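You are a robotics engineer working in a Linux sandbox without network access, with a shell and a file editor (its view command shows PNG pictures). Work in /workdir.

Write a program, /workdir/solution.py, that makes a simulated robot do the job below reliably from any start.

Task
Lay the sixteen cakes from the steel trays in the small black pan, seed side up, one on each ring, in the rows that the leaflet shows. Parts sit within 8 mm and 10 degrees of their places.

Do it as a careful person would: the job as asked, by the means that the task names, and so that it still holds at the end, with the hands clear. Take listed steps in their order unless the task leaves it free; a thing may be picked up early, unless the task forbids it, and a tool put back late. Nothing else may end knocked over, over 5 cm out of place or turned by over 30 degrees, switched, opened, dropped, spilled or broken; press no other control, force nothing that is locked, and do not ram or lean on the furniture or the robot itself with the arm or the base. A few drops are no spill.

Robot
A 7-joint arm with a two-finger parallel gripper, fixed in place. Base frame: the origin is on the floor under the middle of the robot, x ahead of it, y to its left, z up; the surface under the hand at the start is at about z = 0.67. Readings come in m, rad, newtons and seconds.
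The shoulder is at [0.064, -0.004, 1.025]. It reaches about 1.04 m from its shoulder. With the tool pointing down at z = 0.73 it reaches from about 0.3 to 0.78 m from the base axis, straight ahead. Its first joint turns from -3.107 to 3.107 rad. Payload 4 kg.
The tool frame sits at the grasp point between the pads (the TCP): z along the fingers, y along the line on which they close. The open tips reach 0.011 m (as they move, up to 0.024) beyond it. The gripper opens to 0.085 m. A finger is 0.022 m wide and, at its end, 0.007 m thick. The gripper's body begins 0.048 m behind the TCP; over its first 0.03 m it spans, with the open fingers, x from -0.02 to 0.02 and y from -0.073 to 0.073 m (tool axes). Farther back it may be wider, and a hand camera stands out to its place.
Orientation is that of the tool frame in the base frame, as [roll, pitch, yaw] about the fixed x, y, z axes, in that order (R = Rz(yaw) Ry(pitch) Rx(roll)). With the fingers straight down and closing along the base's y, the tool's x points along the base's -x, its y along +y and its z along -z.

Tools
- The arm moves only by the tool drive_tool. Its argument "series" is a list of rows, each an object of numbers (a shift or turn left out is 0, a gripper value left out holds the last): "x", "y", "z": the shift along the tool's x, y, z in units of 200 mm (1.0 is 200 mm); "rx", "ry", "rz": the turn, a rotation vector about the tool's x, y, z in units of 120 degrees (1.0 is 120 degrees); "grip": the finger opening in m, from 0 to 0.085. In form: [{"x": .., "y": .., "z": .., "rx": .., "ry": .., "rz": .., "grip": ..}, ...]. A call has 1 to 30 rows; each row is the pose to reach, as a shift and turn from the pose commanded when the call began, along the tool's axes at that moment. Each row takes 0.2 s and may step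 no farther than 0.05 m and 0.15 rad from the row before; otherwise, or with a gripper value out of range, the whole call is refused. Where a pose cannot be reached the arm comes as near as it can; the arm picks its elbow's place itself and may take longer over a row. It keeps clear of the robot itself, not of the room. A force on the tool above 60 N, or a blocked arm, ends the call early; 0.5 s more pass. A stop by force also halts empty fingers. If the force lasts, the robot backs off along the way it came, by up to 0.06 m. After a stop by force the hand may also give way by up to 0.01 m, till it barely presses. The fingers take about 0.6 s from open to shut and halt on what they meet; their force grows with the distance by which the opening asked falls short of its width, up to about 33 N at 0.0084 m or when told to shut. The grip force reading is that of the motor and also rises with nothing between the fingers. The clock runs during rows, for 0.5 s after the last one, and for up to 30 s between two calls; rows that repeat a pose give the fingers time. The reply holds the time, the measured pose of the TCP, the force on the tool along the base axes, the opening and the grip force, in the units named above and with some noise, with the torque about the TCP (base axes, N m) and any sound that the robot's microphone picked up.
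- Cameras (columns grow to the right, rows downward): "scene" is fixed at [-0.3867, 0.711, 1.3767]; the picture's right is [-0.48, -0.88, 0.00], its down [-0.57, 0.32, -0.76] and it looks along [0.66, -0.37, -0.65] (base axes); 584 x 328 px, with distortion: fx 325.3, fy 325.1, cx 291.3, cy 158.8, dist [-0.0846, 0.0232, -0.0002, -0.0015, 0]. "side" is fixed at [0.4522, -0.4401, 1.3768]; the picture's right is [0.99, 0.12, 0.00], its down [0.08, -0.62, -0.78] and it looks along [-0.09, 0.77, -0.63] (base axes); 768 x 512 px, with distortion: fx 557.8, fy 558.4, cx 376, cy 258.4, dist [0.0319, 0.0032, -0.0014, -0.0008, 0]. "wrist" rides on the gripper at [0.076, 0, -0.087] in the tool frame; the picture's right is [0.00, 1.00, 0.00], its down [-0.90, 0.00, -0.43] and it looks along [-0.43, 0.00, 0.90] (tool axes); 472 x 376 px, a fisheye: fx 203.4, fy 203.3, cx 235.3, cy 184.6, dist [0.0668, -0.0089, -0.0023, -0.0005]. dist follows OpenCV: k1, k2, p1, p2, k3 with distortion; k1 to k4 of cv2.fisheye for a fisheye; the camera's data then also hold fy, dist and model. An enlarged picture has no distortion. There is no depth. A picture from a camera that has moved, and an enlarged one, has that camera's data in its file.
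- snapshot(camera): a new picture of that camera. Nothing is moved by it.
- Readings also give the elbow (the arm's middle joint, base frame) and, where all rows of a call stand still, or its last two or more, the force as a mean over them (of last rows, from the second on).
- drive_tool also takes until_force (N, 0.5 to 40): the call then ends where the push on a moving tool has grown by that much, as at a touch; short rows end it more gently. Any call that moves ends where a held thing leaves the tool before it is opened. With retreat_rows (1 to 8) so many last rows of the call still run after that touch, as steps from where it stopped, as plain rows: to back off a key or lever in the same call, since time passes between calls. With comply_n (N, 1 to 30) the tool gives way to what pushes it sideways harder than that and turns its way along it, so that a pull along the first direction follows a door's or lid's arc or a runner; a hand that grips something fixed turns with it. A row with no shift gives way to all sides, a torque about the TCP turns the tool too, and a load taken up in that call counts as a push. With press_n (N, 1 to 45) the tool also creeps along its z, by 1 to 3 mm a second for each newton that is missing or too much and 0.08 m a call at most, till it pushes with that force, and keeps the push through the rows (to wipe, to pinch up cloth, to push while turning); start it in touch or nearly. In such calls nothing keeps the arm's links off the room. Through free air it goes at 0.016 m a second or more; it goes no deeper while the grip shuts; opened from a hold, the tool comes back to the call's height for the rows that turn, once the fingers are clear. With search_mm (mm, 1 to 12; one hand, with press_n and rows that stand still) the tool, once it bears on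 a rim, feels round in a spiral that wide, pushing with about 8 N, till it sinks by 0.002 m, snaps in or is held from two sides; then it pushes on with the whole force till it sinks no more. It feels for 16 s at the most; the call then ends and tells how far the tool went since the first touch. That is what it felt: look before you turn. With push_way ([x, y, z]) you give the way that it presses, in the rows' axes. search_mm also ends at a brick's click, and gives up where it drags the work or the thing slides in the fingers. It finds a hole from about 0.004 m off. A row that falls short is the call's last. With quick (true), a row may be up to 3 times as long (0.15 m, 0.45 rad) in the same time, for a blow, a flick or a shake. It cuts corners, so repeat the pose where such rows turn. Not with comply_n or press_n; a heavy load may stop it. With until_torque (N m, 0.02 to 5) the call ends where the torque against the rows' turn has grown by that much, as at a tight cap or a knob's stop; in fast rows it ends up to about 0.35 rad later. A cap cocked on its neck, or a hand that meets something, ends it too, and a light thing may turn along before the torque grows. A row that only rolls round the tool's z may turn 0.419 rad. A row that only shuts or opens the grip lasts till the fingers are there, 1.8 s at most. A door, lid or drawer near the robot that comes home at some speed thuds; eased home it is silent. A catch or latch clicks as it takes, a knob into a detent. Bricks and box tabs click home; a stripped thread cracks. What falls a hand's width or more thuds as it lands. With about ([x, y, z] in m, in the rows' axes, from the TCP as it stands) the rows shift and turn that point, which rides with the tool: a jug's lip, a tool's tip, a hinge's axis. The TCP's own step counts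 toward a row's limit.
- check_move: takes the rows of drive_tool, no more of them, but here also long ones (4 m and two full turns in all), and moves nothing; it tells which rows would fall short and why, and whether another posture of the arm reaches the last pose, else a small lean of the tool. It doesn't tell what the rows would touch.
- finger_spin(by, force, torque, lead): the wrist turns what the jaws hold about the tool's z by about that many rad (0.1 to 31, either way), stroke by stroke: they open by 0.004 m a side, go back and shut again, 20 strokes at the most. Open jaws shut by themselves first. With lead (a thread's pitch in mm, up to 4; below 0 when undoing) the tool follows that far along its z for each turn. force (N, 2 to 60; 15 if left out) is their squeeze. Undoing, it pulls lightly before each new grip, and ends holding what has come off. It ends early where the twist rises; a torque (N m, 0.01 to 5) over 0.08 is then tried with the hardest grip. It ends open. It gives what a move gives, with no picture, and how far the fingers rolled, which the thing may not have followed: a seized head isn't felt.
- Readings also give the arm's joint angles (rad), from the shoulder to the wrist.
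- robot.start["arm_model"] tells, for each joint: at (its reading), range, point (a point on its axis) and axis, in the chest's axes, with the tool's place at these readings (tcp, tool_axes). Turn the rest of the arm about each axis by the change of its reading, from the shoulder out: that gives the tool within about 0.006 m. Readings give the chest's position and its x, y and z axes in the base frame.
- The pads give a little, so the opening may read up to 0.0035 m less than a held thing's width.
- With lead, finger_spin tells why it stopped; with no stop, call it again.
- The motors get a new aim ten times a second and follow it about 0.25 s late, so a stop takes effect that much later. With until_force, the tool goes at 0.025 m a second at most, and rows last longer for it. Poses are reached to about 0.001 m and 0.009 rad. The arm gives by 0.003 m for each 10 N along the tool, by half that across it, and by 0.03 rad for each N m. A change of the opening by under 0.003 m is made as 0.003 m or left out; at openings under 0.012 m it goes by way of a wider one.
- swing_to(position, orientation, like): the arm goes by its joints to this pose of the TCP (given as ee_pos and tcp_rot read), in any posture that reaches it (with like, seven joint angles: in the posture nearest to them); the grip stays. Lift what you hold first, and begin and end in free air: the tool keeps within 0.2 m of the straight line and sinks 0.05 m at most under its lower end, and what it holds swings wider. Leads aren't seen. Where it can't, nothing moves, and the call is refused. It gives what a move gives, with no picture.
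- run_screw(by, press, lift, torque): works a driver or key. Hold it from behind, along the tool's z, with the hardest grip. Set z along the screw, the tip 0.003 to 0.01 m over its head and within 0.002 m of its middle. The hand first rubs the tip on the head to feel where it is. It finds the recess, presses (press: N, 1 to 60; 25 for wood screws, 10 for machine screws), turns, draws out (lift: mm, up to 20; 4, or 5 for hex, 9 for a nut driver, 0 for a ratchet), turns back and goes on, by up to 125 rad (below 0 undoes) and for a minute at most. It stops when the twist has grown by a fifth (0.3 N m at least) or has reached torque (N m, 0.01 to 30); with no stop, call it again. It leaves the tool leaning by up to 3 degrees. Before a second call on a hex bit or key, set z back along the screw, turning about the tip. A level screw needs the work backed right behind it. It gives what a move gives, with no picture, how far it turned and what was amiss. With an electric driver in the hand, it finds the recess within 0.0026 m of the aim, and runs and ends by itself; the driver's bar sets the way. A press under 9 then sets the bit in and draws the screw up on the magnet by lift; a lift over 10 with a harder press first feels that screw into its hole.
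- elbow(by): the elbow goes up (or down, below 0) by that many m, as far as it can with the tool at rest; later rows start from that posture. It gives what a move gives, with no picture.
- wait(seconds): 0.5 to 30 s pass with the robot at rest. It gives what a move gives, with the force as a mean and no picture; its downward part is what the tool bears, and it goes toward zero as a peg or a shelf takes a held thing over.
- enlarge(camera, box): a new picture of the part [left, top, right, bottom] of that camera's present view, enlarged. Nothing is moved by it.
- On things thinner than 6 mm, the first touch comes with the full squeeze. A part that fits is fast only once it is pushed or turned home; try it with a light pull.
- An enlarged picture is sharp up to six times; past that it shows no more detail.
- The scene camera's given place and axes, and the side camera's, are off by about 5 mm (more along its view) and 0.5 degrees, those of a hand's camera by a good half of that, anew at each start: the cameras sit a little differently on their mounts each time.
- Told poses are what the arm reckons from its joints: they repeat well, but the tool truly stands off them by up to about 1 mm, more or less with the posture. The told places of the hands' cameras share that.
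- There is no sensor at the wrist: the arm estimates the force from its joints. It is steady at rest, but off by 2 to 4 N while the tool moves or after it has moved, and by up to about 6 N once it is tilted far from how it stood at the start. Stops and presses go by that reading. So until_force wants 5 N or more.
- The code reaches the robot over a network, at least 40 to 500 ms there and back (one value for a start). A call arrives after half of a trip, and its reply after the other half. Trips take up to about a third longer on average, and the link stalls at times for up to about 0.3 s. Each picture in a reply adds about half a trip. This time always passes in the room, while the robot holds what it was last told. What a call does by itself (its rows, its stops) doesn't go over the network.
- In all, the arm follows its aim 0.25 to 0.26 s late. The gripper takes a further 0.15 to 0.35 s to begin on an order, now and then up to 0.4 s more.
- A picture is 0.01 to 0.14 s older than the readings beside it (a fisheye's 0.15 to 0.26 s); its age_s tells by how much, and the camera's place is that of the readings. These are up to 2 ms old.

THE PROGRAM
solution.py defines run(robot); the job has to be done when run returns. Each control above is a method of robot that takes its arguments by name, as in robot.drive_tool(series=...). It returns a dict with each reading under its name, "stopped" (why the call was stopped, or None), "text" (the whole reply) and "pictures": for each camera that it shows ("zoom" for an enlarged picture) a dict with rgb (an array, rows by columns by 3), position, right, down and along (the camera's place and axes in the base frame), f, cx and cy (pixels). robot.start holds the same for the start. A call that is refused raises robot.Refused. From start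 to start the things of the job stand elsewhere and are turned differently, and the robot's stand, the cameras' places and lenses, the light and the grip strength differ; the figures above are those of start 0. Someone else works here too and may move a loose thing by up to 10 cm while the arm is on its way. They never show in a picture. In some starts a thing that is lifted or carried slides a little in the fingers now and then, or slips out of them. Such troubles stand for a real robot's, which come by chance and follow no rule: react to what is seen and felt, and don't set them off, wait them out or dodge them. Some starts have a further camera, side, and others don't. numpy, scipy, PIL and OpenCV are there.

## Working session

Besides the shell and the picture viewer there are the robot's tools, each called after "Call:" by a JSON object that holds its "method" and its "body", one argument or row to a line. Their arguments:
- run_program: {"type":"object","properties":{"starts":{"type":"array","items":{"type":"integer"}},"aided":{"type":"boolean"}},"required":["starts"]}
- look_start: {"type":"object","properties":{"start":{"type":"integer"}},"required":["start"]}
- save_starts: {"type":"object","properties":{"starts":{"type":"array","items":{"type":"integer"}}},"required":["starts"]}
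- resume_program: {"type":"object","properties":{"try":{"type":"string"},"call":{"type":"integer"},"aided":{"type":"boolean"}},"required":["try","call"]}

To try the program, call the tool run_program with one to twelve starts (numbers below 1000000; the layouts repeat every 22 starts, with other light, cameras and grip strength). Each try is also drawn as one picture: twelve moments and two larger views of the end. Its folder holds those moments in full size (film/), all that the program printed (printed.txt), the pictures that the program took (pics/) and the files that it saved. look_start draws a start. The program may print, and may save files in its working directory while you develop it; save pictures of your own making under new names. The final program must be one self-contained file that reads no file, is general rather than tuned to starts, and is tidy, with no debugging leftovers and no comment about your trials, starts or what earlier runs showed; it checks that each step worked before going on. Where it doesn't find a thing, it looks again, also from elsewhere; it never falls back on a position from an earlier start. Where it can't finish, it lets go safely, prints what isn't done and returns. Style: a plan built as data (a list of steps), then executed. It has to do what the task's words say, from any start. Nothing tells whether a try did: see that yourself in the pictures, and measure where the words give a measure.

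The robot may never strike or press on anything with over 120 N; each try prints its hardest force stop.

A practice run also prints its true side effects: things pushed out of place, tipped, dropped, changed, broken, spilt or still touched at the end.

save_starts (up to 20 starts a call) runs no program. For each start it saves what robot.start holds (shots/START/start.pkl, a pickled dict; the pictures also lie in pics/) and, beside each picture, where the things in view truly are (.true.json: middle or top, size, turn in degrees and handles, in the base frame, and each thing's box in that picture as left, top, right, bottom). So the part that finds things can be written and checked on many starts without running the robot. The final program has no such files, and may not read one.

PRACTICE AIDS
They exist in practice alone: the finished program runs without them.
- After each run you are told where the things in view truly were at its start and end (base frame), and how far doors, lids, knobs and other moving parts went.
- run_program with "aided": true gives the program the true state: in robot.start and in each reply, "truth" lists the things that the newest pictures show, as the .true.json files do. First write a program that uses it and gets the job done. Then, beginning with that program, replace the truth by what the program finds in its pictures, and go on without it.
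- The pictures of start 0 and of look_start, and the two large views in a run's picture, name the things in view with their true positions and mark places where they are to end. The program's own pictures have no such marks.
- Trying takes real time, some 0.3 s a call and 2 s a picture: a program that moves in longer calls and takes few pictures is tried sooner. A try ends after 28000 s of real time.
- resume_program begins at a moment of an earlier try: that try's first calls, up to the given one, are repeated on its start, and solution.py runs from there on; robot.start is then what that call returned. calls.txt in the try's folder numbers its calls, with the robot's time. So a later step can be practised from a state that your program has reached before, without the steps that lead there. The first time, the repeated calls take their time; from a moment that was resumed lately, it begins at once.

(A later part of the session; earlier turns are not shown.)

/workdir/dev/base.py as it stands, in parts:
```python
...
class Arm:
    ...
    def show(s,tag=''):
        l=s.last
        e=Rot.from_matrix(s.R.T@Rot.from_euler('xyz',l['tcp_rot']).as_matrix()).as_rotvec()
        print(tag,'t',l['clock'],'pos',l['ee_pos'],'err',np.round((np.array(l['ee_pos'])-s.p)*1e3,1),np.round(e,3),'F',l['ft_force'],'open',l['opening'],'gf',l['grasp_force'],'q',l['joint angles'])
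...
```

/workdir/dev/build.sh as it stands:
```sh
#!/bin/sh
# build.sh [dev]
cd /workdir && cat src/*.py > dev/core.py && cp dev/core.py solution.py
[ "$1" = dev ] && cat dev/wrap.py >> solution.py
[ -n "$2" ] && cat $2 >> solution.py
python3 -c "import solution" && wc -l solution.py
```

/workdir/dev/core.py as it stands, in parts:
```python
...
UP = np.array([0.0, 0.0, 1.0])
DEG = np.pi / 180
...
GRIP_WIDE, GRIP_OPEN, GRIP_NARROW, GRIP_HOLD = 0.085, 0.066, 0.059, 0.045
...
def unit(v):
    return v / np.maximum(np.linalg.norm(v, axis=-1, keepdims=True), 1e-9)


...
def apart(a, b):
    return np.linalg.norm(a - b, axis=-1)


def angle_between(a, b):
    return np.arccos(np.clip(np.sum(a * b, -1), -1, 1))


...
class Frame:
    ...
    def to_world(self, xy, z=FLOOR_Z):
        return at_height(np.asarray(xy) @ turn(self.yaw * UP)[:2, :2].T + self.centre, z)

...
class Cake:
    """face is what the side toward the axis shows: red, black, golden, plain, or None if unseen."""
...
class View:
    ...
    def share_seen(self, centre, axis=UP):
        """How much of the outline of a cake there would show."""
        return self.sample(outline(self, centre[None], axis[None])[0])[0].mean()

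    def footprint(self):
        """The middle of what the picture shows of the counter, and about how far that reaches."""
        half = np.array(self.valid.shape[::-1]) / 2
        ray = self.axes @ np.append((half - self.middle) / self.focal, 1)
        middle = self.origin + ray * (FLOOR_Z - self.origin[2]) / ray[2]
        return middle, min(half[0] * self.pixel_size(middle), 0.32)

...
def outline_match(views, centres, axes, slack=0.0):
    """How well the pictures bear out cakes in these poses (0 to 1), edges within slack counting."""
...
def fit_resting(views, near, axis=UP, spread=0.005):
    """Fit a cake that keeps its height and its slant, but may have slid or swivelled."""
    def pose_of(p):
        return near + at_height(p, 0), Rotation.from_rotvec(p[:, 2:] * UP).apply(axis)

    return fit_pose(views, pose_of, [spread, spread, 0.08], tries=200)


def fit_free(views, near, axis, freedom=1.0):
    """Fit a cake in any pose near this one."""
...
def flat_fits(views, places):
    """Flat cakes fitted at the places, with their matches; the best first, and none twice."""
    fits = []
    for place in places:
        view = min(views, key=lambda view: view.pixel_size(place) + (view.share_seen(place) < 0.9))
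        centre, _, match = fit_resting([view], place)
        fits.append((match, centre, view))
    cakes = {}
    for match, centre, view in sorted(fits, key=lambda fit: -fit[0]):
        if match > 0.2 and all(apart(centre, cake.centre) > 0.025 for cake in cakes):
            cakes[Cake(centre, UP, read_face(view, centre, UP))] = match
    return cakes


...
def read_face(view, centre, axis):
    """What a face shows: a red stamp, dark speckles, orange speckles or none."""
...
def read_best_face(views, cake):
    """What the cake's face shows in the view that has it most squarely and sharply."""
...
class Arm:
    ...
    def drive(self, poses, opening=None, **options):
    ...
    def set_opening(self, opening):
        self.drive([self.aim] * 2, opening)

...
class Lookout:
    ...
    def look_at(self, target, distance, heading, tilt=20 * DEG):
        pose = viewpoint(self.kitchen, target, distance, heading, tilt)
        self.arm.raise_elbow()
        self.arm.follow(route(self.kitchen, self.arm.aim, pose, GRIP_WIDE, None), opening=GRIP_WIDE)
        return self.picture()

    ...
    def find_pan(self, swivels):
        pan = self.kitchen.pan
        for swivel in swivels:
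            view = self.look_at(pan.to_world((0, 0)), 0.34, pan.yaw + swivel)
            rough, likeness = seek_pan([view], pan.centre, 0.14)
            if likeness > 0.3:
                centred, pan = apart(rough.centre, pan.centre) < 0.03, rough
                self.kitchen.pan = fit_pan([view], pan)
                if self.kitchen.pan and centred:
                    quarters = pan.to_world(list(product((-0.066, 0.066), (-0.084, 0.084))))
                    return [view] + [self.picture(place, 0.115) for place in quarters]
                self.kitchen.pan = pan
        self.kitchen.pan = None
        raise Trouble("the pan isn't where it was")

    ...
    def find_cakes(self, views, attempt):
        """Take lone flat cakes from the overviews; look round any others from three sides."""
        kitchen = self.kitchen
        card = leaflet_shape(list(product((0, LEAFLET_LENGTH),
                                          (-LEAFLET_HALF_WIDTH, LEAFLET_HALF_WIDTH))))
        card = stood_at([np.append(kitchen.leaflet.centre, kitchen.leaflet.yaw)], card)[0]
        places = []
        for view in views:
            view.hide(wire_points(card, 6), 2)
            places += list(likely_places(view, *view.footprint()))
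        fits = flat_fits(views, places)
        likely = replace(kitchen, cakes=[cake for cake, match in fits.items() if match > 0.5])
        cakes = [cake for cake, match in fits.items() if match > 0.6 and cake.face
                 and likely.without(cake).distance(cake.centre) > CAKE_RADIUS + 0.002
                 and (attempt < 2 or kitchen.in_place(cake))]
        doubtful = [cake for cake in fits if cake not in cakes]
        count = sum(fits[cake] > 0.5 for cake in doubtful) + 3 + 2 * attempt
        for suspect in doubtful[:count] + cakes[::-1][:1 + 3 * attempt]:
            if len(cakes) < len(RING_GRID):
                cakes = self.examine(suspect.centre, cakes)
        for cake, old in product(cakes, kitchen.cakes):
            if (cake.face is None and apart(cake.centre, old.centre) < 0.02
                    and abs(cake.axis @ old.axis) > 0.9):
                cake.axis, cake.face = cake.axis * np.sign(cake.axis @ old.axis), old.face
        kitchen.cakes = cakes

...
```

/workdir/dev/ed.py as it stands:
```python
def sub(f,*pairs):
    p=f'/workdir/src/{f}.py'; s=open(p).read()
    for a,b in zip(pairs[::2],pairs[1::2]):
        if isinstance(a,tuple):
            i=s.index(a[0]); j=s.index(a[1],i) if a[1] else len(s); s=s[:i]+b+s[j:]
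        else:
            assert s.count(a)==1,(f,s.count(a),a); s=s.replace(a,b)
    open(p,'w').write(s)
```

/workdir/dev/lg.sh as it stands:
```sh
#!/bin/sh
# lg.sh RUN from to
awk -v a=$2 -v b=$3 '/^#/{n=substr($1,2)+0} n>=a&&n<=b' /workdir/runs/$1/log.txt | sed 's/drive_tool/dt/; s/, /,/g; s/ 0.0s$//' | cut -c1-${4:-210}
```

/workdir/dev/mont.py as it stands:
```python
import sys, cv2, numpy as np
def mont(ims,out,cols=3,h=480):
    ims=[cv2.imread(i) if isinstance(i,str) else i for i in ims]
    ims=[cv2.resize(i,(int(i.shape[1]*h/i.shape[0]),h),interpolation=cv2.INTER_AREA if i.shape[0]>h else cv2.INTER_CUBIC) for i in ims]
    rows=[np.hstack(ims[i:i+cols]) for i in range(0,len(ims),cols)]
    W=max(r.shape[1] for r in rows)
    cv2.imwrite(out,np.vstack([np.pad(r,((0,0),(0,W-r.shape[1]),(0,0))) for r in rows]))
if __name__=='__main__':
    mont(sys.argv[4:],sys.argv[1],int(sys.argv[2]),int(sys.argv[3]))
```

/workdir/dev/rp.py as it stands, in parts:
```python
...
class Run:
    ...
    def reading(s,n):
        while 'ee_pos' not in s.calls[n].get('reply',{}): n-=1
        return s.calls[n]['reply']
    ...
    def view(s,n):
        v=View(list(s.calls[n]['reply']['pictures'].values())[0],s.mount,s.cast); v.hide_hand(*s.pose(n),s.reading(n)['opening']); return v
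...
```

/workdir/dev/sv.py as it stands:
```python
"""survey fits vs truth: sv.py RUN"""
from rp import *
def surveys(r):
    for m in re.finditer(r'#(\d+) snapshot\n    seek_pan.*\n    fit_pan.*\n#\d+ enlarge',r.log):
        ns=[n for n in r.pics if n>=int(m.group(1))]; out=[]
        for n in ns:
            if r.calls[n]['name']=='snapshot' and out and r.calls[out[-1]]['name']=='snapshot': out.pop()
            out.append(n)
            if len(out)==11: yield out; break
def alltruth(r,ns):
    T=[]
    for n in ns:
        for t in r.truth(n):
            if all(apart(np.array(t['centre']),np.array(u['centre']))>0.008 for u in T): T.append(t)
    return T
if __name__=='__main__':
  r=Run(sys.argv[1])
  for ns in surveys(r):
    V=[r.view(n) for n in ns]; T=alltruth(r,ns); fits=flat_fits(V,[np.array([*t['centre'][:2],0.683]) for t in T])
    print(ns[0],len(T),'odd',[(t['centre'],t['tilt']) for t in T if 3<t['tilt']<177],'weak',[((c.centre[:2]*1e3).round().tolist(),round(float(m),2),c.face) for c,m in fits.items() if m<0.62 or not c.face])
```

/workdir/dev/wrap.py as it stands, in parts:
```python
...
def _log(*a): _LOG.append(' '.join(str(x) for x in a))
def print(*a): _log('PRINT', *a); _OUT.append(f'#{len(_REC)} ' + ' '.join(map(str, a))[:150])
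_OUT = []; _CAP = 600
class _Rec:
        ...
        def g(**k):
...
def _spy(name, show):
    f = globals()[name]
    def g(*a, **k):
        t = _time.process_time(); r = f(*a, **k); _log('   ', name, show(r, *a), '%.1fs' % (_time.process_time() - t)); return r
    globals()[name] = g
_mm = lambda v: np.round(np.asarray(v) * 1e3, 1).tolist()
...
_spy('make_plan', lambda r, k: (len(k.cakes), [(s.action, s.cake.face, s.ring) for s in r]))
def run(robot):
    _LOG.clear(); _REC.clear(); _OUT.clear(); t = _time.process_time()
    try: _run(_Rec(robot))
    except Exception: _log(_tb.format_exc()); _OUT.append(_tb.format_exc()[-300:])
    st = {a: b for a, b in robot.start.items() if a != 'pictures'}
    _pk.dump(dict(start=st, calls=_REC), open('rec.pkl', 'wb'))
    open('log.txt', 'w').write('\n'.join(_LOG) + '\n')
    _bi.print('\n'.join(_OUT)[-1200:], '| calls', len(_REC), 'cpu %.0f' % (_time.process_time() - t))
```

```bash
cd /workdir/dev
python3 - <<'E'
from ed import sub
sub('a_head','GRIP_WIDE, GRIP_OPEN, GRIP_NARROW, GRIP_HOLD = 0.085, 0.066, 0.059, 0.045','GRIP_WIDE, GRIP_OPEN, GRIP_NARROW, GRIP_HOLD = 0.085, 0.066, 0.059, 0.048',
 'A cake is held with about 3 N, half of what dents it.','A cake is held with 2 to 3 N, well under what dents it.')
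sub('f_arm',('    @property\n    def holding','    @property\n    def wound_up'),'',
'''    def set_opening(self, opening):
        self.drive([self.aim] * 2, opening)
''','''    def set_opening(self, opening):
        self.drive([self.aim], opening)

    def pause(self):
        self.reading = self.robot.wait(seconds=0.5)

    def feels_cake(self):
        """Whether a cake presses back. On a soft thing the fingers may swing before they rest."""
        for _ in range(5 if self.opening == GRIP_HOLD else 0):
            if 0.5 < self.reading["grasp_force"] < 6 and self.reading["opening"] < GRIP_HOLD + 0.003:
                return True
            self.pause()
        return False
''')
sub('h_job','if self.arm.holding:\n                self.put_down','if self.arm.feels_cake():\n                self.put_down',
'if not self.arm.holding:','if not self.arm.feels_cake():',
'if self.arm.holding and self.load:','if self.load and self.arm.feels_cake():',
'''            self.arm.set_opening(GRIP_HOLD)
''','''            self.arm.set_opening(GRIP_HOLD)
        self.arm.pause()
''')
E
./build.sh
cat > ex.py <<'E'
"""examine calls in a run: ex.py RUN"""
from rp import *
from sv import alltruth
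def exams(r):
    for m in re.finditer(r'#(\d+) enlarge\n(?:    fit_resting.*\n)*    cakes_near (\[.*\]) ',r.log):
        n=int(m.group(1)); ns=[k for k in r.pics if k<=n and r.calls[k]['name']=='enlarge'][-3:]
        yield ns,eval(m.group(2))
def aimed(V):
    A=np.zeros((3,3));b=np.zeros(3)
    for v in V:
        d=unit(v.footprint()[0]-v.origin); M=np.eye(3)-np.outer(d,d); A+=M; b+=M@v.origin
    return np.linalg.solve(A,b)
if __name__=='__main__':
  r=Run(sys.argv[1])
  for ns,res in list(exams(r))[:int(sys.argv[2])]:
    V=[r.view(n) for n in ns]; p=aimed(V); T=[t for t in alltruth(r,ns) if apart(np.array(t['centre'][:2]),p[:2])<0.04]
    s=f'{ns} '
    for t in T:
        c=np.array(t['centre']); f=fit_resting(V,c); g=fit_free(V,c,UP)
        s+='| T%s tilt %d flat %.2f (%s) free %.2f %.0fdeg '%((c*1e3).round().astype(int),t['tilt'],f[2],' '.join('%.2f'%fit_resting([v],c)[2] for v in V),g[2],angle_between(g[1],UP)/DEG)
    for c,a in res:
        c=np.array(c)/1e3;a=unit(np.array(a))
        if a[2]<0.999: s+='| G%s %.0fdeg %.2f (%s)'%((c*1e3).round().astype(int),angle_between(a,UP)/DEG,outline_match(V,c[None],a[None])[0],' '.join('%.2f'%outline_match([v],c[None],a[None])[0] for v in V))
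    print(s)
E
for r in 010_start19 010_start58 009_start19; do echo $r; python3 ex.py $r 14; done
```

```text
1418 solution.py
010_start19
[32, 36, 40] | T[ 263 -506  683] tilt 0 flat 0.68 (0.57 0.70 0.69) free 0.69 5deg 
[66, 69, 72] | T[ 250 -610  683] tilt 180 flat 0.63 (0.54 0.72 0.55) free 0.65 5deg | G[ 298 -571  698] 66deg 0.41 (0.47 0.42 0.29)| G[ 202 -559  692] 41deg 0.46 (0.48 0.53 0.31)
[77, 81, 84] | T[698  16 683] tilt 0 flat 0.66 (0.71 0.61 0.61) free 0.69 4deg | G[652  57 694] 49deg 0.42 (0.62 0.30 0.28)
[89, 93, 96] | T[593   8 683] tilt 180 flat 0.63 (0.72 0.56 0.67) free 0.66 10deg 
[100, 104, 107] | T[ 263 -506  683] tilt 0 flat 0.66 (0.62 0.65 0.67) free 0.68 3deg 
[131, 135, 138] | T[ 337 -711  683] tilt 0 flat 0.71 (0.62 0.71 0.69) free 0.72 2deg | G[ 294 -659  690] 27deg 0.57 (0.40 0.73 0.51)
[142, 146, 149] | T[ 739 -133  683] tilt 0 flat 0.74 (0.75 0.68 0.73) free 0.75 10deg | G[692 -88 687] 23deg 0.60 (0.51 0.59 0.60)| G[784 -85 706] 65deg 0.40 (0.36 0.53 0.26)
[153, 157, 160] | T[745 -31 683] tilt 180 flat 0.74 (0.71 0.65 0.77) free 0.76 9deg | G[699  15 689] 29deg 0.53 (0.52 0.55 0.44)
[164, 168, 171] | T[691 -87 683] tilt 0 flat 0.73 (0.76 0.59 0.74) free 0.74 10deg | G[642 -42 692] 44deg 0.43 (0.47 0.46 0.31)
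[175, 179, 182] | T[ 396 -661  683] tilt 180 flat 0.74 (0.66 0.74 0.69) free 0.74 9deg | G[ 350 -612  691] 37deg 0.57 (0.58 0.57 0.45)
[186, 190, 193] | T[ 250 -610  683] tilt 180 flat 0.63 (0.57 0.64 0.61) free 0.65 3deg | G[ 208 -556  694] 56deg 0.44 (0.28 0.47 0.52)| G[ 300 -570  696] 64deg 0.44 (0.52 0.43 0.30)
[198, 202, 205] | T[ 263 -506  683] tilt 0 flat 0.66 (0.63 0.70 0.56) free 0.67 4deg 
[210, 214, 217] | T[793 -79 683] tilt 0 flat 0.76 (0.75 0.71 0.72) free 0.77 11deg 
[221, 225, 228] | T[ 306 -560  683] tilt 0 flat 0.68 (0.56 0.74 0.64) free 0.72 2deg 
010_start58
[169, 173, 176] | T[185 405 683] tilt 0 flat 0.74 (0.70 0.71 0.74) free 0.75 1deg | G[162 377 706] 59deg 0.40 (0.68 0.21 0.26)| G[184 410 694] 52deg 0.46 (0.33 0.46 0.51)
[202, 205, 208] | T[701 200 683] tilt 0 flat 0.53 (0.51 0.53 0.52) free 0.57 0deg | G[700 199 688] 28deg 0.63 (0.62 0.71 0.47)
[235, 239, 242] | T[637 243 683] tilt 180 flat 0.79 (0.72 0.76 0.77) free 0.79 6deg 
[247, 251, 254] | T[628  88 683] tilt 180 flat 0.76 (0.69 0.78 0.68) free 0.76 8deg | G[596  42 706] 66deg 0.35 (0.24 0.21 0.57)
[259, 263, 266] | T[128 698 683] tilt 180 flat 0.66 (0.71 0.41 0.78) free 0.67 4deg | G[129 697 688] 25deg 0.56 (0.57 0.40 0.61)
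[270, 274, 277] | T[190 405 683] tilt 0 flat 0.75 (0.75 0.67 0.74) free 0.75 3deg | G[162 377 704] 59deg 0.43 (0.68 0.20 0.34)
[280, 284, 287] | T[590  28 683] tilt 0 flat 0.76 (0.69 0.76 0.73) free 0.77 8deg 
[292, 296, 299] | T[ 83 548 683] tilt 180 flat 0.64 (0.68 0.52 0.76) free 0.66 7deg 
[302, 306, 309] | T[705 198 683] tilt 0 flat 0.52 (0.51 0.53 0.53) free 0.62 25deg | G[704 198 688] 27deg 0.63 (0.64 0.68 0.45)
[337, 340, 343] | T[637 243 683] tilt 180 flat 0.75 (0.66 0.76 0.76) free 0.76 13deg 
[348, 352, 355] | T[628  88 683] tilt 180 flat 0.75 (0.70 0.79 0.68) free 0.76 6deg | G[597  42 707] 77deg 0.36 (0.30 0.23 0.52)
[360, 364, 367] | T[129 699 683] tilt 180 flat 0.77 (0.73 0.69 0.77) free 0.77 11deg 
[371, 375, 378] | T[ 83 548 683] tilt 180 flat 0.68 (0.70 0.54 0.76) free 0.69 7deg 
[381, 385, 388] | T[590  28 683] tilt 0 flat 0.75 (0.69 0.74 0.72) free 0.76 6deg 
009_start19
[29, 33, 37] 
[41, 45, 48] | T[ 203 -556  683] tilt 0 flat 0.61 (0.55 0.67 0.54) free 0.62 0deg 
[53, 57, 60] | T[ 263 -506  683] tilt 0 flat 0.66 (0.63 0.64 0.62) free 0.67 6deg 
[81, 84, 87] | T[698  16 683] tilt 0 flat 0.66 (0.70 0.56 0.66) free 0.68 5deg | G[654  56 695] 59deg 0.37 (0.54 0.26 0.26)| G[697  -1 718] 71deg 0.32 (0.45 0.21 0.27)
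[109, 112, 115] | T[ 337 -711  683] tilt 0 flat 0.71 (0.60 0.74 0.68) free 0.73 3deg 
[119, 123, 126] | T[ 306 -560  683] tilt 0 flat 0.68 (0.61 0.73 0.59) free 0.71 11deg 
[131, 135, 138] | T[745 -31 683] tilt 180 flat 0.72 (0.71 0.60 0.77) free 0.74 3deg 
[142, 146, 149] | T[ 739 -133  683] tilt 0 flat 0.72 (0.75 0.67 0.73) free 0.75 9deg 
[153, 156, 159] | T[ 352 -610  683] tilt 0 flat 0.73 (0.67 0.71 0.69) free 0.74 11deg 
[163, 167, 170] | T[ 396 -661  683] tilt 180 flat 0.72 (0.57 0.72 0.74) free 0.72 3deg 
[174, 178, 181] | T[ 250 -610  683] tilt 180 flat 0.64 (0.54 0.65 0.63) free 0.65 7deg 
[184, 188, 191] | T[ 294 -659  683] tilt 0 flat 0.68 (0.59 0.75 0.60) free 0.69 1deg 
[196, 200, 204] | T[593   8 683] tilt 180 flat 0.63 (0.71 0.60 0.71) free 0.66 9deg 
[209, 213, 216] | T[691 -87 683] tilt 0 flat 0.70 (0.76 0.56 0.73) free 0.72 10deg 
```

```bash
cd /workdir/dev; for r in 008_start3 010_start19 010_start58; do python3 sv.py $r; done; python3 rp.py 010_start58 19 20 21 22 23 25
```

```text
126 16 odd [] weak []
204 29 odd [([0.638, 0.308, 0.7], 90)] weak [([291.0, 461.0], 0.67, None), ([242.0, 414.0], 0.66, None), ([231.0, 527.0], 0.64, None), ([165.0, 480.0], 0.25, None)]
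390 16 odd [([0.638, 0.308, 0.7], 90)] weak [([184.0, 474.0], 0.64, None), ([633.0, 321.0], 0.26, 'plain')]
454 16 odd [([0.638, 0.308, 0.7], 90)] weak [([93.0, 669.0], 0.6, 'black'), ([636.0, 320.0], 0.29, 'plain')]
554 16 odd [] weak []
605 16 odd [] weak []
660 16 odd [] weak []
711 18 odd [([0.591, 0.236, 0.7], 90)] weak [([405.0, 344.0], 0.25, 'plain')]
751 16 odd [([0.591, 0.236, 0.7], 90)] weak [([590.0, 237.0], 0.22, 'plain')]
813 16 odd [([0.591, 0.236, 0.7], 90)] weak [([588.0, 234.0], 0.23, 'plain')]
851 16 odd [] weak []
902 17 odd [] weak []
927 16 odd [] weak [([364.0, 297.0], 0.7, None)]
17 16 odd [] weak [([263.0, -506.0], 0.59, 'red')]
51 16 odd [] weak [([294.0, -659.0], 0.62, 'red'), ([640.0, -38.0], 0.6, 'red'), ([250.0, -610.0], 0.58, 'plain'), ([698.0, 16.0], 0.57, 'golden'), ([593.0, 9.0], 0.57, 'plain'), ([263.0, -506.0], 0.54, 'red'), ([307.0, -560.0], 0.54, 'black'), ([203.0, -556.0], 0.52, 'golden'), ([648.0, 64.0], 0.46, 'golden')]
116 16 odd [] weak [([593.0, 8.0], 0.55, 'plain'), ([698.0, 16.0], 0.52, 'golden'), ([648.0, 64.0], 0.36, 'golden')]
307 16 odd [] weak [([203.0, -556.0], 0.6, 'golden')]
482 16 odd [] weak [([698.0, 16.0], 0.61, 'golden'), ([250.0, -610.0], 0.58, 'plain'), ([263.0, -506.0], 0.56, 'red'), ([648.0, 64.0], 0.55, 'golden'), ([306.0, -560.0], 0.53, 'black'), ([203.0, -556.0], 0.52, 'golden')]
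18 16 odd [] weak []
154 16 odd [] weak [([184.0, 404.0], 0.64, None), ([701.0, 197.0], 0.61, 'black'), ([84.0, 547.0], 0.57, 'plain')]
186 16 odd [] weak [([702.0, 197.0], 0.58, 'black')]
220 16 odd [] weak [([704.0, 196.0], 0.6, 'black')]
322 16 odd [] weak [([189.0, 404.0], 0.65, None), ([704.0, 198.0], 0.57, 'black')]
444 16 odd [] weak [([189.0, 404.0], 0.63, None), ([705.0, 198.0], 0.58, 'black')]
474 16 odd [] weak [([705.0, 196.0], 0.57, 'black')]
509 16 odd [] weak []
588 16 odd [] weak [([190.0, 404.0], 0.62, None), ([708.0, 196.0], 0.61, 'black')]Traceback (most recent call last):
  File "/workdir/dev/rp.py", line 30, in <module>
    r=Run(sys.argv[1]); ns=list(map(int,sys.argv[2:])); mont([r.draw(n,r.fits(n)) for n in ns],'/workdir/v/a.png',3 if len(ns)!=4 else 2,400 if len(ns)>4 or len(ns)==3 else 520)
                                                              ~~~~~~^^^^^^^^^^^^^
  File "/workdir/dev/rp.py", line 22, in draw
    v=s.view(n); im=cv2.resize(v.picture['rgb'][...,::-1].copy(),None,fx=k,fy=k,interpolation=cv2.INTER_CUBIC)
  File "/workdir/dev/rp.py", line 19, in view
    v=View(list(s.calls[n]['reply']['pictures'].values())[0],s.mount,s.cast); v.hide_hand(*s.pose(n),s.reading(n)['opening']); return v
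           ~~~~~~~~~~~~~~~~~~~~~~~~~~~~~~~~~~~~~~~~~~~~~~^^^
IndexError: list index out of range
```

```bash
cd /workdir/dev; ./lg.sh 010_start58 1 34 120 | grep -v fit_resting | grep -v face_marks
```

```text
#1 dt 4 t 1.4 [0.4783,0.2579,1.05] F [0.7,1.1,-1.9] o 0.0851 gf 0.1 q [0.34,0.47,-0.36,1.26,0.16,1.44,2.46]  
#2 swing_to 0 t 9.3 [0.4175,0.2206,1.0804] F [1.6,0.7,-2.3] o 0.0851 gf 0.1 q [0.52,0.02,-0.03,1.79,-0.0,0.98,0.0]  
#3 snapshot
    seek_pan ([349.3,388.8],'45.0','0.91') 0.3s
#4 dt 10 t 12.6 [0.3865,0.4961,0.9933] F [-0.1,1.1,-3.1] o 0.0851 gf 0.2 q [1.05,0.38,-0.02,1.75,0.41,0.45,-0.61]  
#5 snapshot
    read_rows ([570.9,499.2],'51.3',['red','black','golden','golden']) 0.3s
#6 dt 8 t 15.4 [0.3053,0.3445,0.8995] F [1.0,1.6,-0.5] o 0.0851 gf 0.1 q [0.85,0.32,-0.17,2.07,0.22,0.52,-0.4]  
#7 snapshot
#8 dt 14 t 19.2 [0.3577,0.374,0.8398] F [0.8,-0.9,0.0] o 0.0851 gf 0.1 q [0.56,0.7,-0.54,1.68,0.44,0.88,0.82]  
#9 snapshot
#10 dt 14 t 23.0 [0.3279,0.367,0.7813] F [1.7,0.6,0.0] o 0.0851 gf 0.0 q [0.84,0.71,-0.14,1.81,0.15,0.63,-0.29]  
#11 snapshot
#12 dt 14 t 26.8 [0.3338,0.3978,0.8399] F [-0.4,-0.5,0.3] o 0.0851 gf 0.1 q [1.12,0.64,0.23,1.68,-0.18,0.83,-1.34]  
#13 snapshot
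#14 dt 9 t 29.6 [0.2507,0.4149,0.7814] F [1.8,1.2,-1.9] o 0.0851 gf 0.2 q [1.92,0.91,0.62,1.83,0.22,0.64,-1.93]  
#15 snapshot
    seek_pan ([346.8,388.8],'45.0','0.93') 0.1s
    seek_pan ([346.8,388.8],'45.0','0.93')
    seek_pan ([339.3,388.8],'43.5','0.84')
    seek_pan ([346.8,388.8],'43.5','0.75')
    seek_pan ([349.3,381.3],'45.0','0.83')
    seek_pan ([349.3,383.8],'45.0','0.93')
    fit_mount ([1.6,4.9,-3.1],[-0.28,-0.1,-0.15]) 0.2s
#16 elbow 0 t 32.2 [0.2505,0.415,0.7812] F [-0.3,-0.9,-1.0] o 0.0851 gf 0.1 q [1.62,0.83,0.14,1.81,0.73,0.79,-2.38]  
#17 dt 12 t 35.5 [0.3028,0.345,0.9092] F [0.1,1.6,-2.9] o 0.0851 gf 0.1 q [0.42,0.38,-0.74,2.04,0.58,0.63,-0.75]  
#18 snapshot
    seek_pan ([344.3,383.8],'45.0','0.96') 0.1s
    fit_pan ([343.2,384.4],'moved',[-1.1,0.6],'44.62')
#19 enlarge
#20 enlarge
#21 enlarge
#22 enlarge
#23 elbow 0 t 38.1 [0.3027,0.3448,0.9092] F [-0.2,0.7,-1.9] o 0.0851 gf 0.1 q [0.53,0.35,-0.58,2.05,0.47,0.59,-0.64]  
#24 dt 12 t 41.2 [0.0584,0.6097,0.9129] F [0.5,-0.3,-1.8] o 0.0851 gf 0.1 q [1.49,0.72,-0.4,1.37,0.67,1.0,-1.34]  
#25 snapshot
    seek_tray ([131.9,645.2],'42.2') 0.2s
#26 enlarge
#27 enlarge
#28 dt 20 t 46.8 [0.5645,0.0965,0.9122] F [0.6,1.3,-2.1] o 0.0851 gf 0.0 q [-0.49,0.6,-0.8,1.78,0.36,0.65,0.36]  
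#29 snapshot
    seek_tray ([610.8,134.9],'56.2') 0.2s
#30 enlarge
#31 enlarge
    make_plan (16,[('lay_on_ring','red',1),('lay_on_ring','golden',9),('lay_on_ring','golden',13),('lay_on_ring','golden
    plan_move [('0.0',[132.1,592.9,683.0],'tilt 0','rel 2',0.066),('0.1',[384.1,483.8,683.0],'tilt 0','rel 18',0.066)] 0
#32 elbow 0 t 53.9 [0.5646,0.0967,0.9125] F [-0.4,2.4,-2.8] o 0.0851 gf 0.1 q [-0.09,0.47,-0.19,1.79,-0.25,0.63,0.89]  
#33 dt 19 t 58.4 [0.1323,0.592,0.7393] F [-1.8,0.8,-0.8] o 0.0661 gf 0.0 q [1.41,1.01,-0.07,1.25,0.07,0.89,-0.01]  
#34 snapshot
```

```bash
cd /workdir/dev; python3 rp.py 010_start58 322 323 324 325 326 25
```

```text
(no output)
```

View /workdir/v/a.png

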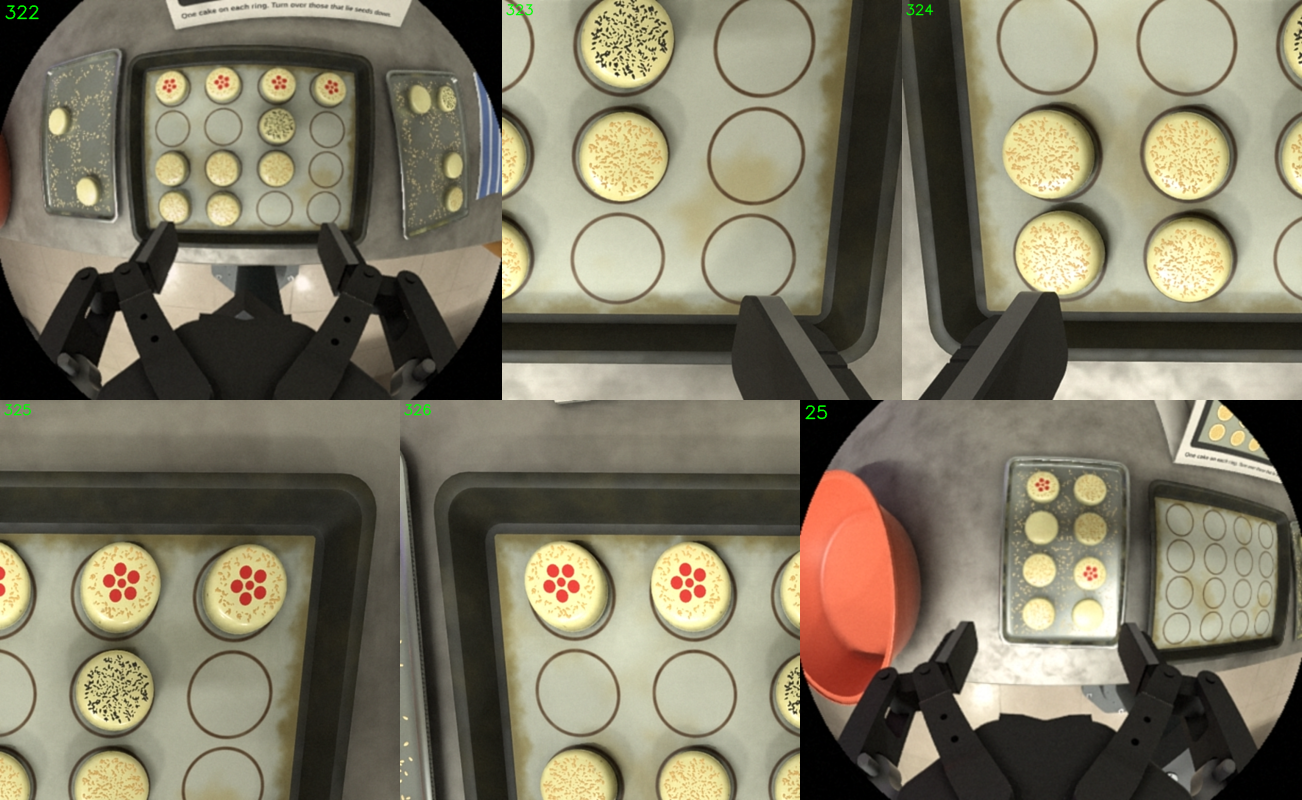

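```bash
cd /workdir/dev; python3 - <<'E'
from ed import sub
sub('g_look','view = self.look_at(pan.to_world((0, 0)), 0.34, pan.yaw + swivel)','view = self.look_at(pan.to_world((-0.03, 0)), 0.34, pan.yaw + swivel, 15 * DEG)',
'if match > 0.5])','if match > 0.42])','if match > 0.6 and cake.face','if match > 0.42 and cake.face','fits[cake] > 0.5 for','fits[cake] > 0.42 for')
sub('c_cake','(view.share_seen(place) < 0.9))','(view.share_seen(place) < 0.8))',
'fits.append((match, centre, view))','fits.append((match, Cake(centre, UP)))',
'''    for match, centre, view in sorted(fits, key=lambda fit: -fit[0]):
        if match > 0.2 and all(apart(centre, cake.centre) > 0.025 for cake in cakes):
            cakes[Cake(centre, UP, read_face(view, centre, UP))] = match
''','''    for match, cake in sorted(fits, key=lambda fit: -fit[0]):
        if match > 0.2 and all(apart(cake.centre, other.centre) > 0.025 for other in cakes):
            cake.face, cakes[cake] = read_best_face(views, cake), match
''')
s=open('wrap.py').read()
s=s.replace("t = _time.process_time(); r = f(*a, **k); _log('   ', name, show(r, *a), '%.1fs' % (_time.process_time() - t)); return r",
"""t = _time.process_time(); _DEPTH.append(name)
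        try: r = f(*a, **k)
        finally: _DEPTH.pop()
        if not _DEPTH: _log('   ', name, show(r, *a), '%.1fs' % (_time.process_time() - t))
        return r""").replace("_OUT = []; _CAP = 600","_OUT = []; _CAP = 800; _DEPTH = []")
s=s.replace("def run(robot):","_spy('flat_fits', lambda r, *a: [(_mm(c.centre[:2]), '%.2f' % m, c.face) for c, m in r.items()])\ndef run(robot):")
open('wrap.py','w').write(s)
E
./build.sh dev
```

```text
1472 solution.py
```

Call:
{"method": "run_program", "body": {
  "starts": [1,2,19],
  "aided": true
}}

```text
start 1: the program ran to its end; ended at 1286 s after 729 calls; force stops 0; side effects: none; picture: runs/013_start1/film.png
truly, at the start (base frame, m): red stamped cake middle [0.234, 0.483, 0.683], turned -3.0 degrees; red stamped cake middle [0.65, 0.051, 0.683], turned -170.0 degrees; red stamped cake middle [0.805, 0.058, 0.683], turned -91.0 degrees; red stamped cake middle [0.287, 0.633, 0.683], turned -14.0 degrees; black sesame cake middle [0.709, 0.085, 0.683], turned 145.0 degrees; black sesame cake middle [0.184, 0.439, 0.683], turned -39.0 degrees; black sesame cake middle [0.863, 0.092, 0.683], turned -148.0 degrees; black sesame cake middle [0.235, 0.587, 0.683], turned 152.0 degrees; golden sesame cake middle [0.132, 0.498, 0.683], turned -139.0 degrees; golden sesame cake middle [0.75, 0.022, 0.683], turned -158.0 degrees; golden sesame cake middle [0.336, 0.574, 0.683], turned 8.0 degrees; golden sesame cake middle [0.823, 0.158, 0.683], turned 0.0 degrees; golden sesame cake middle [0.69, -0.016, 0.683], turned -62.0 degrees; golden sesame cake middle [0.184, 0.544, 0.683], turned 93.0 degrees; golden sesame cake middle [0.766, 0.122, 0.683], turned -157.0 degrees; golden sesame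 cake middle [0.286, 0.53, 0.683], turned 40.0 degrees
truly, at the end (base frame, m): red stamped cake middle [0.489, 0.38, 0.683], turned -3.0 degrees; red stamped cake middle [0.549, 0.319, 0.683], turned -100.0 degrees; red stamped cake middle [0.608, 0.261, 0.683], turned -41.0 degrees; red stamped cake middle [0.43, 0.44, 0.683], turned -13.0 degrees; black sesame cake middle [0.502, 0.272, 0.683], turned -176.0 degrees; black sesame cake middle [0.384, 0.392, 0.683], turned 86.0 degrees; black sesame cake middle [0.562, 0.214, 0.683], turned 114.0 degrees; black sesame cake middle [0.442, 0.332, 0.683], turned 156.0 degrees; golden sesame cake middle [0.29, 0.298, 0.683], turned -169.0 degrees; golden sesame cake middle [0.466, 0.118, 0.683], turned -44.0 degrees; golden sesame cake middle [0.349, 0.238, 0.683], turned -141.0 degrees; golden sesame cake middle [0.514, 0.167, 0.683], turned -174.0 degrees; golden sesame cake middle [0.409, 0.18, 0.683], turned -43.0 degrees; golden sesame cake middle [0.336, 0.345, 0.683], turned 63.0 degrees; golden sesame cake middle [0.456, 0.225, 0.683], turned -28.0 degrees; golden sesame cake middle [0.396, 0.285, 0.683], turned 11.0 degrees
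 tool; the commanded pose is now the measured one
#172 lay_on_ring failed: a move was stopped: stopped in row 1: the held thing left the tool; the commanded pose is now the measured one
#197 lay_on_ring failed: a move was stopped: stopped in row 1: the held thing left the tool; the commanded pose is now the measured one
#322 lay_on_ring failed: a move was stopped: stopped in row 1: the held thing left the tool; the commanded pose is now the measured one
#348 lay_on_ring failed: a move was stopped: stopped in row 1: the held thing left the tool; the commanded pose is now the measured one
#374 lay_on_ring failed: a move was stopped: stopped in row 1: the held thing left the tool; the commanded pose is now the measured one
#592 lay_on_ring failed: a move was stopped: stopped in row 1: the held thing left the tool; the commanded pose is now the measured one
#653 lay_on_ring failed: a move was stopped: stopped in row 1: the held thing left the tool; the commanded pose is now the measured one
#680 lay_on_ring failed: a move was stopped: stopped in row 1: the held thing left the tool; the commanded pose is now the measured one
#729 Done: all sixteen cakes lie on their rings, seed side up. | calls 729 cpu 162

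start 2: the program ran to its end; ended at 1519 s after 801 calls; force stops 0; side effects: none; picture: runs/013_start2/film.png
truly, at the start (base frame, m): red stamped cake middle [0.198, 0.584, 0.683], turned 1.0 degrees; red stamped cake middle [0.588, 0.095, 0.683], turned -150.0 degrees; red stamped cake middle [0.731, 0.156, 0.683], turned -70.0 degrees; red stamped cake middle [0.24, 0.737, 0.683], turned -10.0 degrees; black sesame cake middle [0.632, 0.148, 0.683], turned 165.0 degrees; black sesame cake middle [0.151, 0.538, 0.683], turned -35.0 degrees; black sesame cake middle [0.774, 0.209, 0.683], turned -127.0 degrees; black sesame cake middle [0.192, 0.689, 0.683], turned 156.0 degrees; golden sesame cake middle [0.095, 0.593, 0.683], turned -135.0 degrees; golden sesame cake middle [0.692, 0.103, 0.683], turned -138.0 degrees; golden sesame cake middle [0.293, 0.683, 0.683], turned 12.0 degrees; golden sesame cake middle [0.713, 0.257, 0.683], turned 20.0 degrees; golden sesame cake middle [0.649, 0.047, 0.683], turned -42.0 degrees; golden sesame cake middle [0.144, 0.642, 0.683], turned 97.0 degrees; golden sesame cake middle [0.672, 0.203, 0.683], turned -137.0 degrees; golden sesame cake middle [0.247, 0.635, 0.683], turned 44.0 degrees
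truly, at the end (base frame, m): red stamped cake middle [0.453, 0.486, 0.683], turned 1.0 degrees; red stamped cake middle [0.512, 0.427, 0.683], turned -90.0 degrees; red stamped cake middle [0.572, 0.367, 0.683], turned -10.0 degrees; red stamped cake middle [0.393, 0.545, 0.683], turned -27.0 degrees; black sesame cake middle [0.465, 0.379, 0.683], turned -169.0 degrees; black sesame cake middle [0.407, 0.44, 0.683], turned 19.0 degrees; black sesame cake middle [0.525, 0.32, 0.683], turned -58.0 degrees; black sesame cake middle [0.224, 0.604, 0.7], turned 74.0 degrees; golden sesame cake middle [0.254, 0.405, 0.683], turned -105.0 degrees; golden sesame cake middle [0.69, 0.103, 0.683], turned -141.0 degrees; golden sesame cake middle [0.313, 0.346, 0.683], turned -117.0 degrees; golden sesame cake middle [0.651, 0.176, 0.699], turned -169.0 degrees; golden sesame cake middle [0.372, 0.286, 0.683], turned -12.0 degrees; golden sesame cake middle [0.3, 0.452, 0.683], turned 77.0 degrees; golden sesame cake middle [0.42, 0.333, 0.683], turned -96.0 degrees; golden sesame cake middle [0.36, 0.392, 0.683], turned 15.0 degrees
d thing left the tool; the commanded pose is now the measured one
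#150 lay_on_ring failed: a move was stopped: stopped in row 7: the held thing left the tool; the commanded pose is now the measured one
#324 set_down_flat failed: a move was stopped: stopped in row 7: the held thing left the tool; the commanded pose is now the measured one
#435 set_down_flat failed: a move was stopped: stopped in row 7: the held thing left the tool; the commanded pose is now the measured one
#511 set_down_flat is put off: there is no room for the fingers
#527 stand_on_edge failed: a move was stopped: stopped in row 5: the held thing left the tool; the commanded pose is now the measured one
#595 set_down_flat failed: a cake isn't seen where it should be
#753 stand_on_edge failed: a move was stopped: stopped in row 4: the force on the tool changed by as much as was asked; the commanded pose now lies on the 
^^^^^^^^^^^^^^^^^^^^^^^^^^^
  File "solution.py", line 990, in command
    self.note(control(**arguments))
              ~~~~~~~^^^^^^^^^^^^^
  File "solution.py", line 1433, in g
    if len(_REC) > _CAP: raise RuntimeError('cap')
                         ^^^^^^^^^^^^^^^^^^^^^^^^^
RuntimeError: cap
 | calls 801 cpu 173

start 19: the program ran to its end; ended at 1600 s after 801 calls; force stops 0; side effects: none; picture: runs/013_start19/film.png
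truly, at the start (base frame, m): red stamped cake middle [0.64, -0.038, 0.683], turned -89.0 degrees; red stamped cake middle [0.263, -0.506, 0.683], turned 109.0 degrees; red stamped cake middle [0.294, -0.659, 0.683], turned -172.0 degrees; red stamped cake middle [0.793, -0.079, 0.683], turned -100.0 degrees; black sesame cake middle [0.306, -0.56, 0.683], turned 64.0 degrees; black sesame cake middle [0.593, 0.008, 0.683], turned -125.0 degrees; black sesame cake middle [0.337, -0.711, 0.683], turned 131.0 degrees; black sesame cake middle [0.745, -0.031, 0.683], turned 66.0 degrees; golden sesame cake middle [0.648, 0.064, 0.683], turned 135.0 degrees; golden sesame cake middle [0.25, -0.61, 0.683], turned 121.0 degrees; golden sesame cake middle [0.739, -0.133, 0.683], turned -77.0 degrees; golden sesame cake middle [0.396, -0.661, 0.683], turned -81.0 degrees; golden sesame cake middle [0.203, -0.556, 0.683], turned -143.0 degrees; golden sesame cake middle [0.698, 0.016, 0.683], turned 8.0 degrees; golden sesame cake middle [0.352, -0.61, 0.683], turned 122.0 degrees; golden sesame cake middle [0.691, -0.087, 0.683], turned -45.0 degrees
truly, at the end (base frame, m): red stamped cake middle [0.557, -0.313, 0.683], turned -98.0 degrees; red stamped cake middle [0.496, -0.372, 0.683], turned 172.0 degrees; red stamped cake middle [0.294, -0.659, 0.683], turned -172.0 degrees; red stamped cake middle [0.793, -0.079, 0.683], turned -100.0 degrees; black sesame cake middle [0.306, -0.56, 0.683], turned 64.0 degrees; black sesame cake middle [0.593, 0.008, 0.683], turned -125.0 degrees; black sesame cake middle [0.337, -0.711, 0.683], turned 131.0 degrees; black sesame cake middle [0.745, -0.031, 0.683], turned 66.0 degrees; golden sesame cake middle [0.648, 0.064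, 0.683], turned 135.0 degrees; golden sesame cake middle [0.25, -0.61, 0.683], turned 121.0 degrees; golden sesame cake middle [0.683, -0.09, 0.683], turned -73.0 degrees; golden sesame cake middle [0.396, -0.661, 0.683], turned -81.0 degrees; golden sesame cake middle [0.203, -0.556, 0.683], turned -143.0 degrees; golden sesame cake middle [0.698, 0.016, 0.683], turned 8.0 degrees; golden sesame cake middle [0.352, -0.61, 0.683], turned 122.0 degrees; golden sesame cake middle [0.463, -0.22, 0.683], turned -65.0 degrees
commanded pose is now the measured one
#89 lay_on_ring failed: a move was stopped: stopped in row 5: the held thing left the tool; the commanded pose is now the measured one
#129 lay_on_ring failed: a move was stopped: stopped in row 3: the held thing left the tool; the commanded pose is now the measured one
#172 lay_on_ring failed: a move was stopped: stopped in row 2: the held thing left the tool; the commanded pose is now the measured one
#201 lay_on_ring failed: a move was stopped: stopped in row 5: the held thing left the tool; the commanded pose is now the measured one
#234 lay_on_ring failed: there is no cake between the fingers
#379 set_down_flat failed: a cake isn't seen where it should be
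#520 set_down_flat failed: there is no cake between the fingers
#649 set_down_flat failed: a cake isn't seen where it should be
#801 set_down_flat failed: a cake isn't seen where it should be
^^^^^^^^^^^^^^^^^^^^^^^^^^^
  File "solution.py", line 990, in command
    self.note(control(**arguments))
              ~~~~~~~^^^^^^^^^^^^^
  File "solution.py", line 1433, in g
    if len(_REC) > _CAP: raise RuntimeError('cap')
                         ^^^^^^^^^^^^^^^^^^^^^^^^^
RuntimeError: cap
 | calls 801 cpu 342
```

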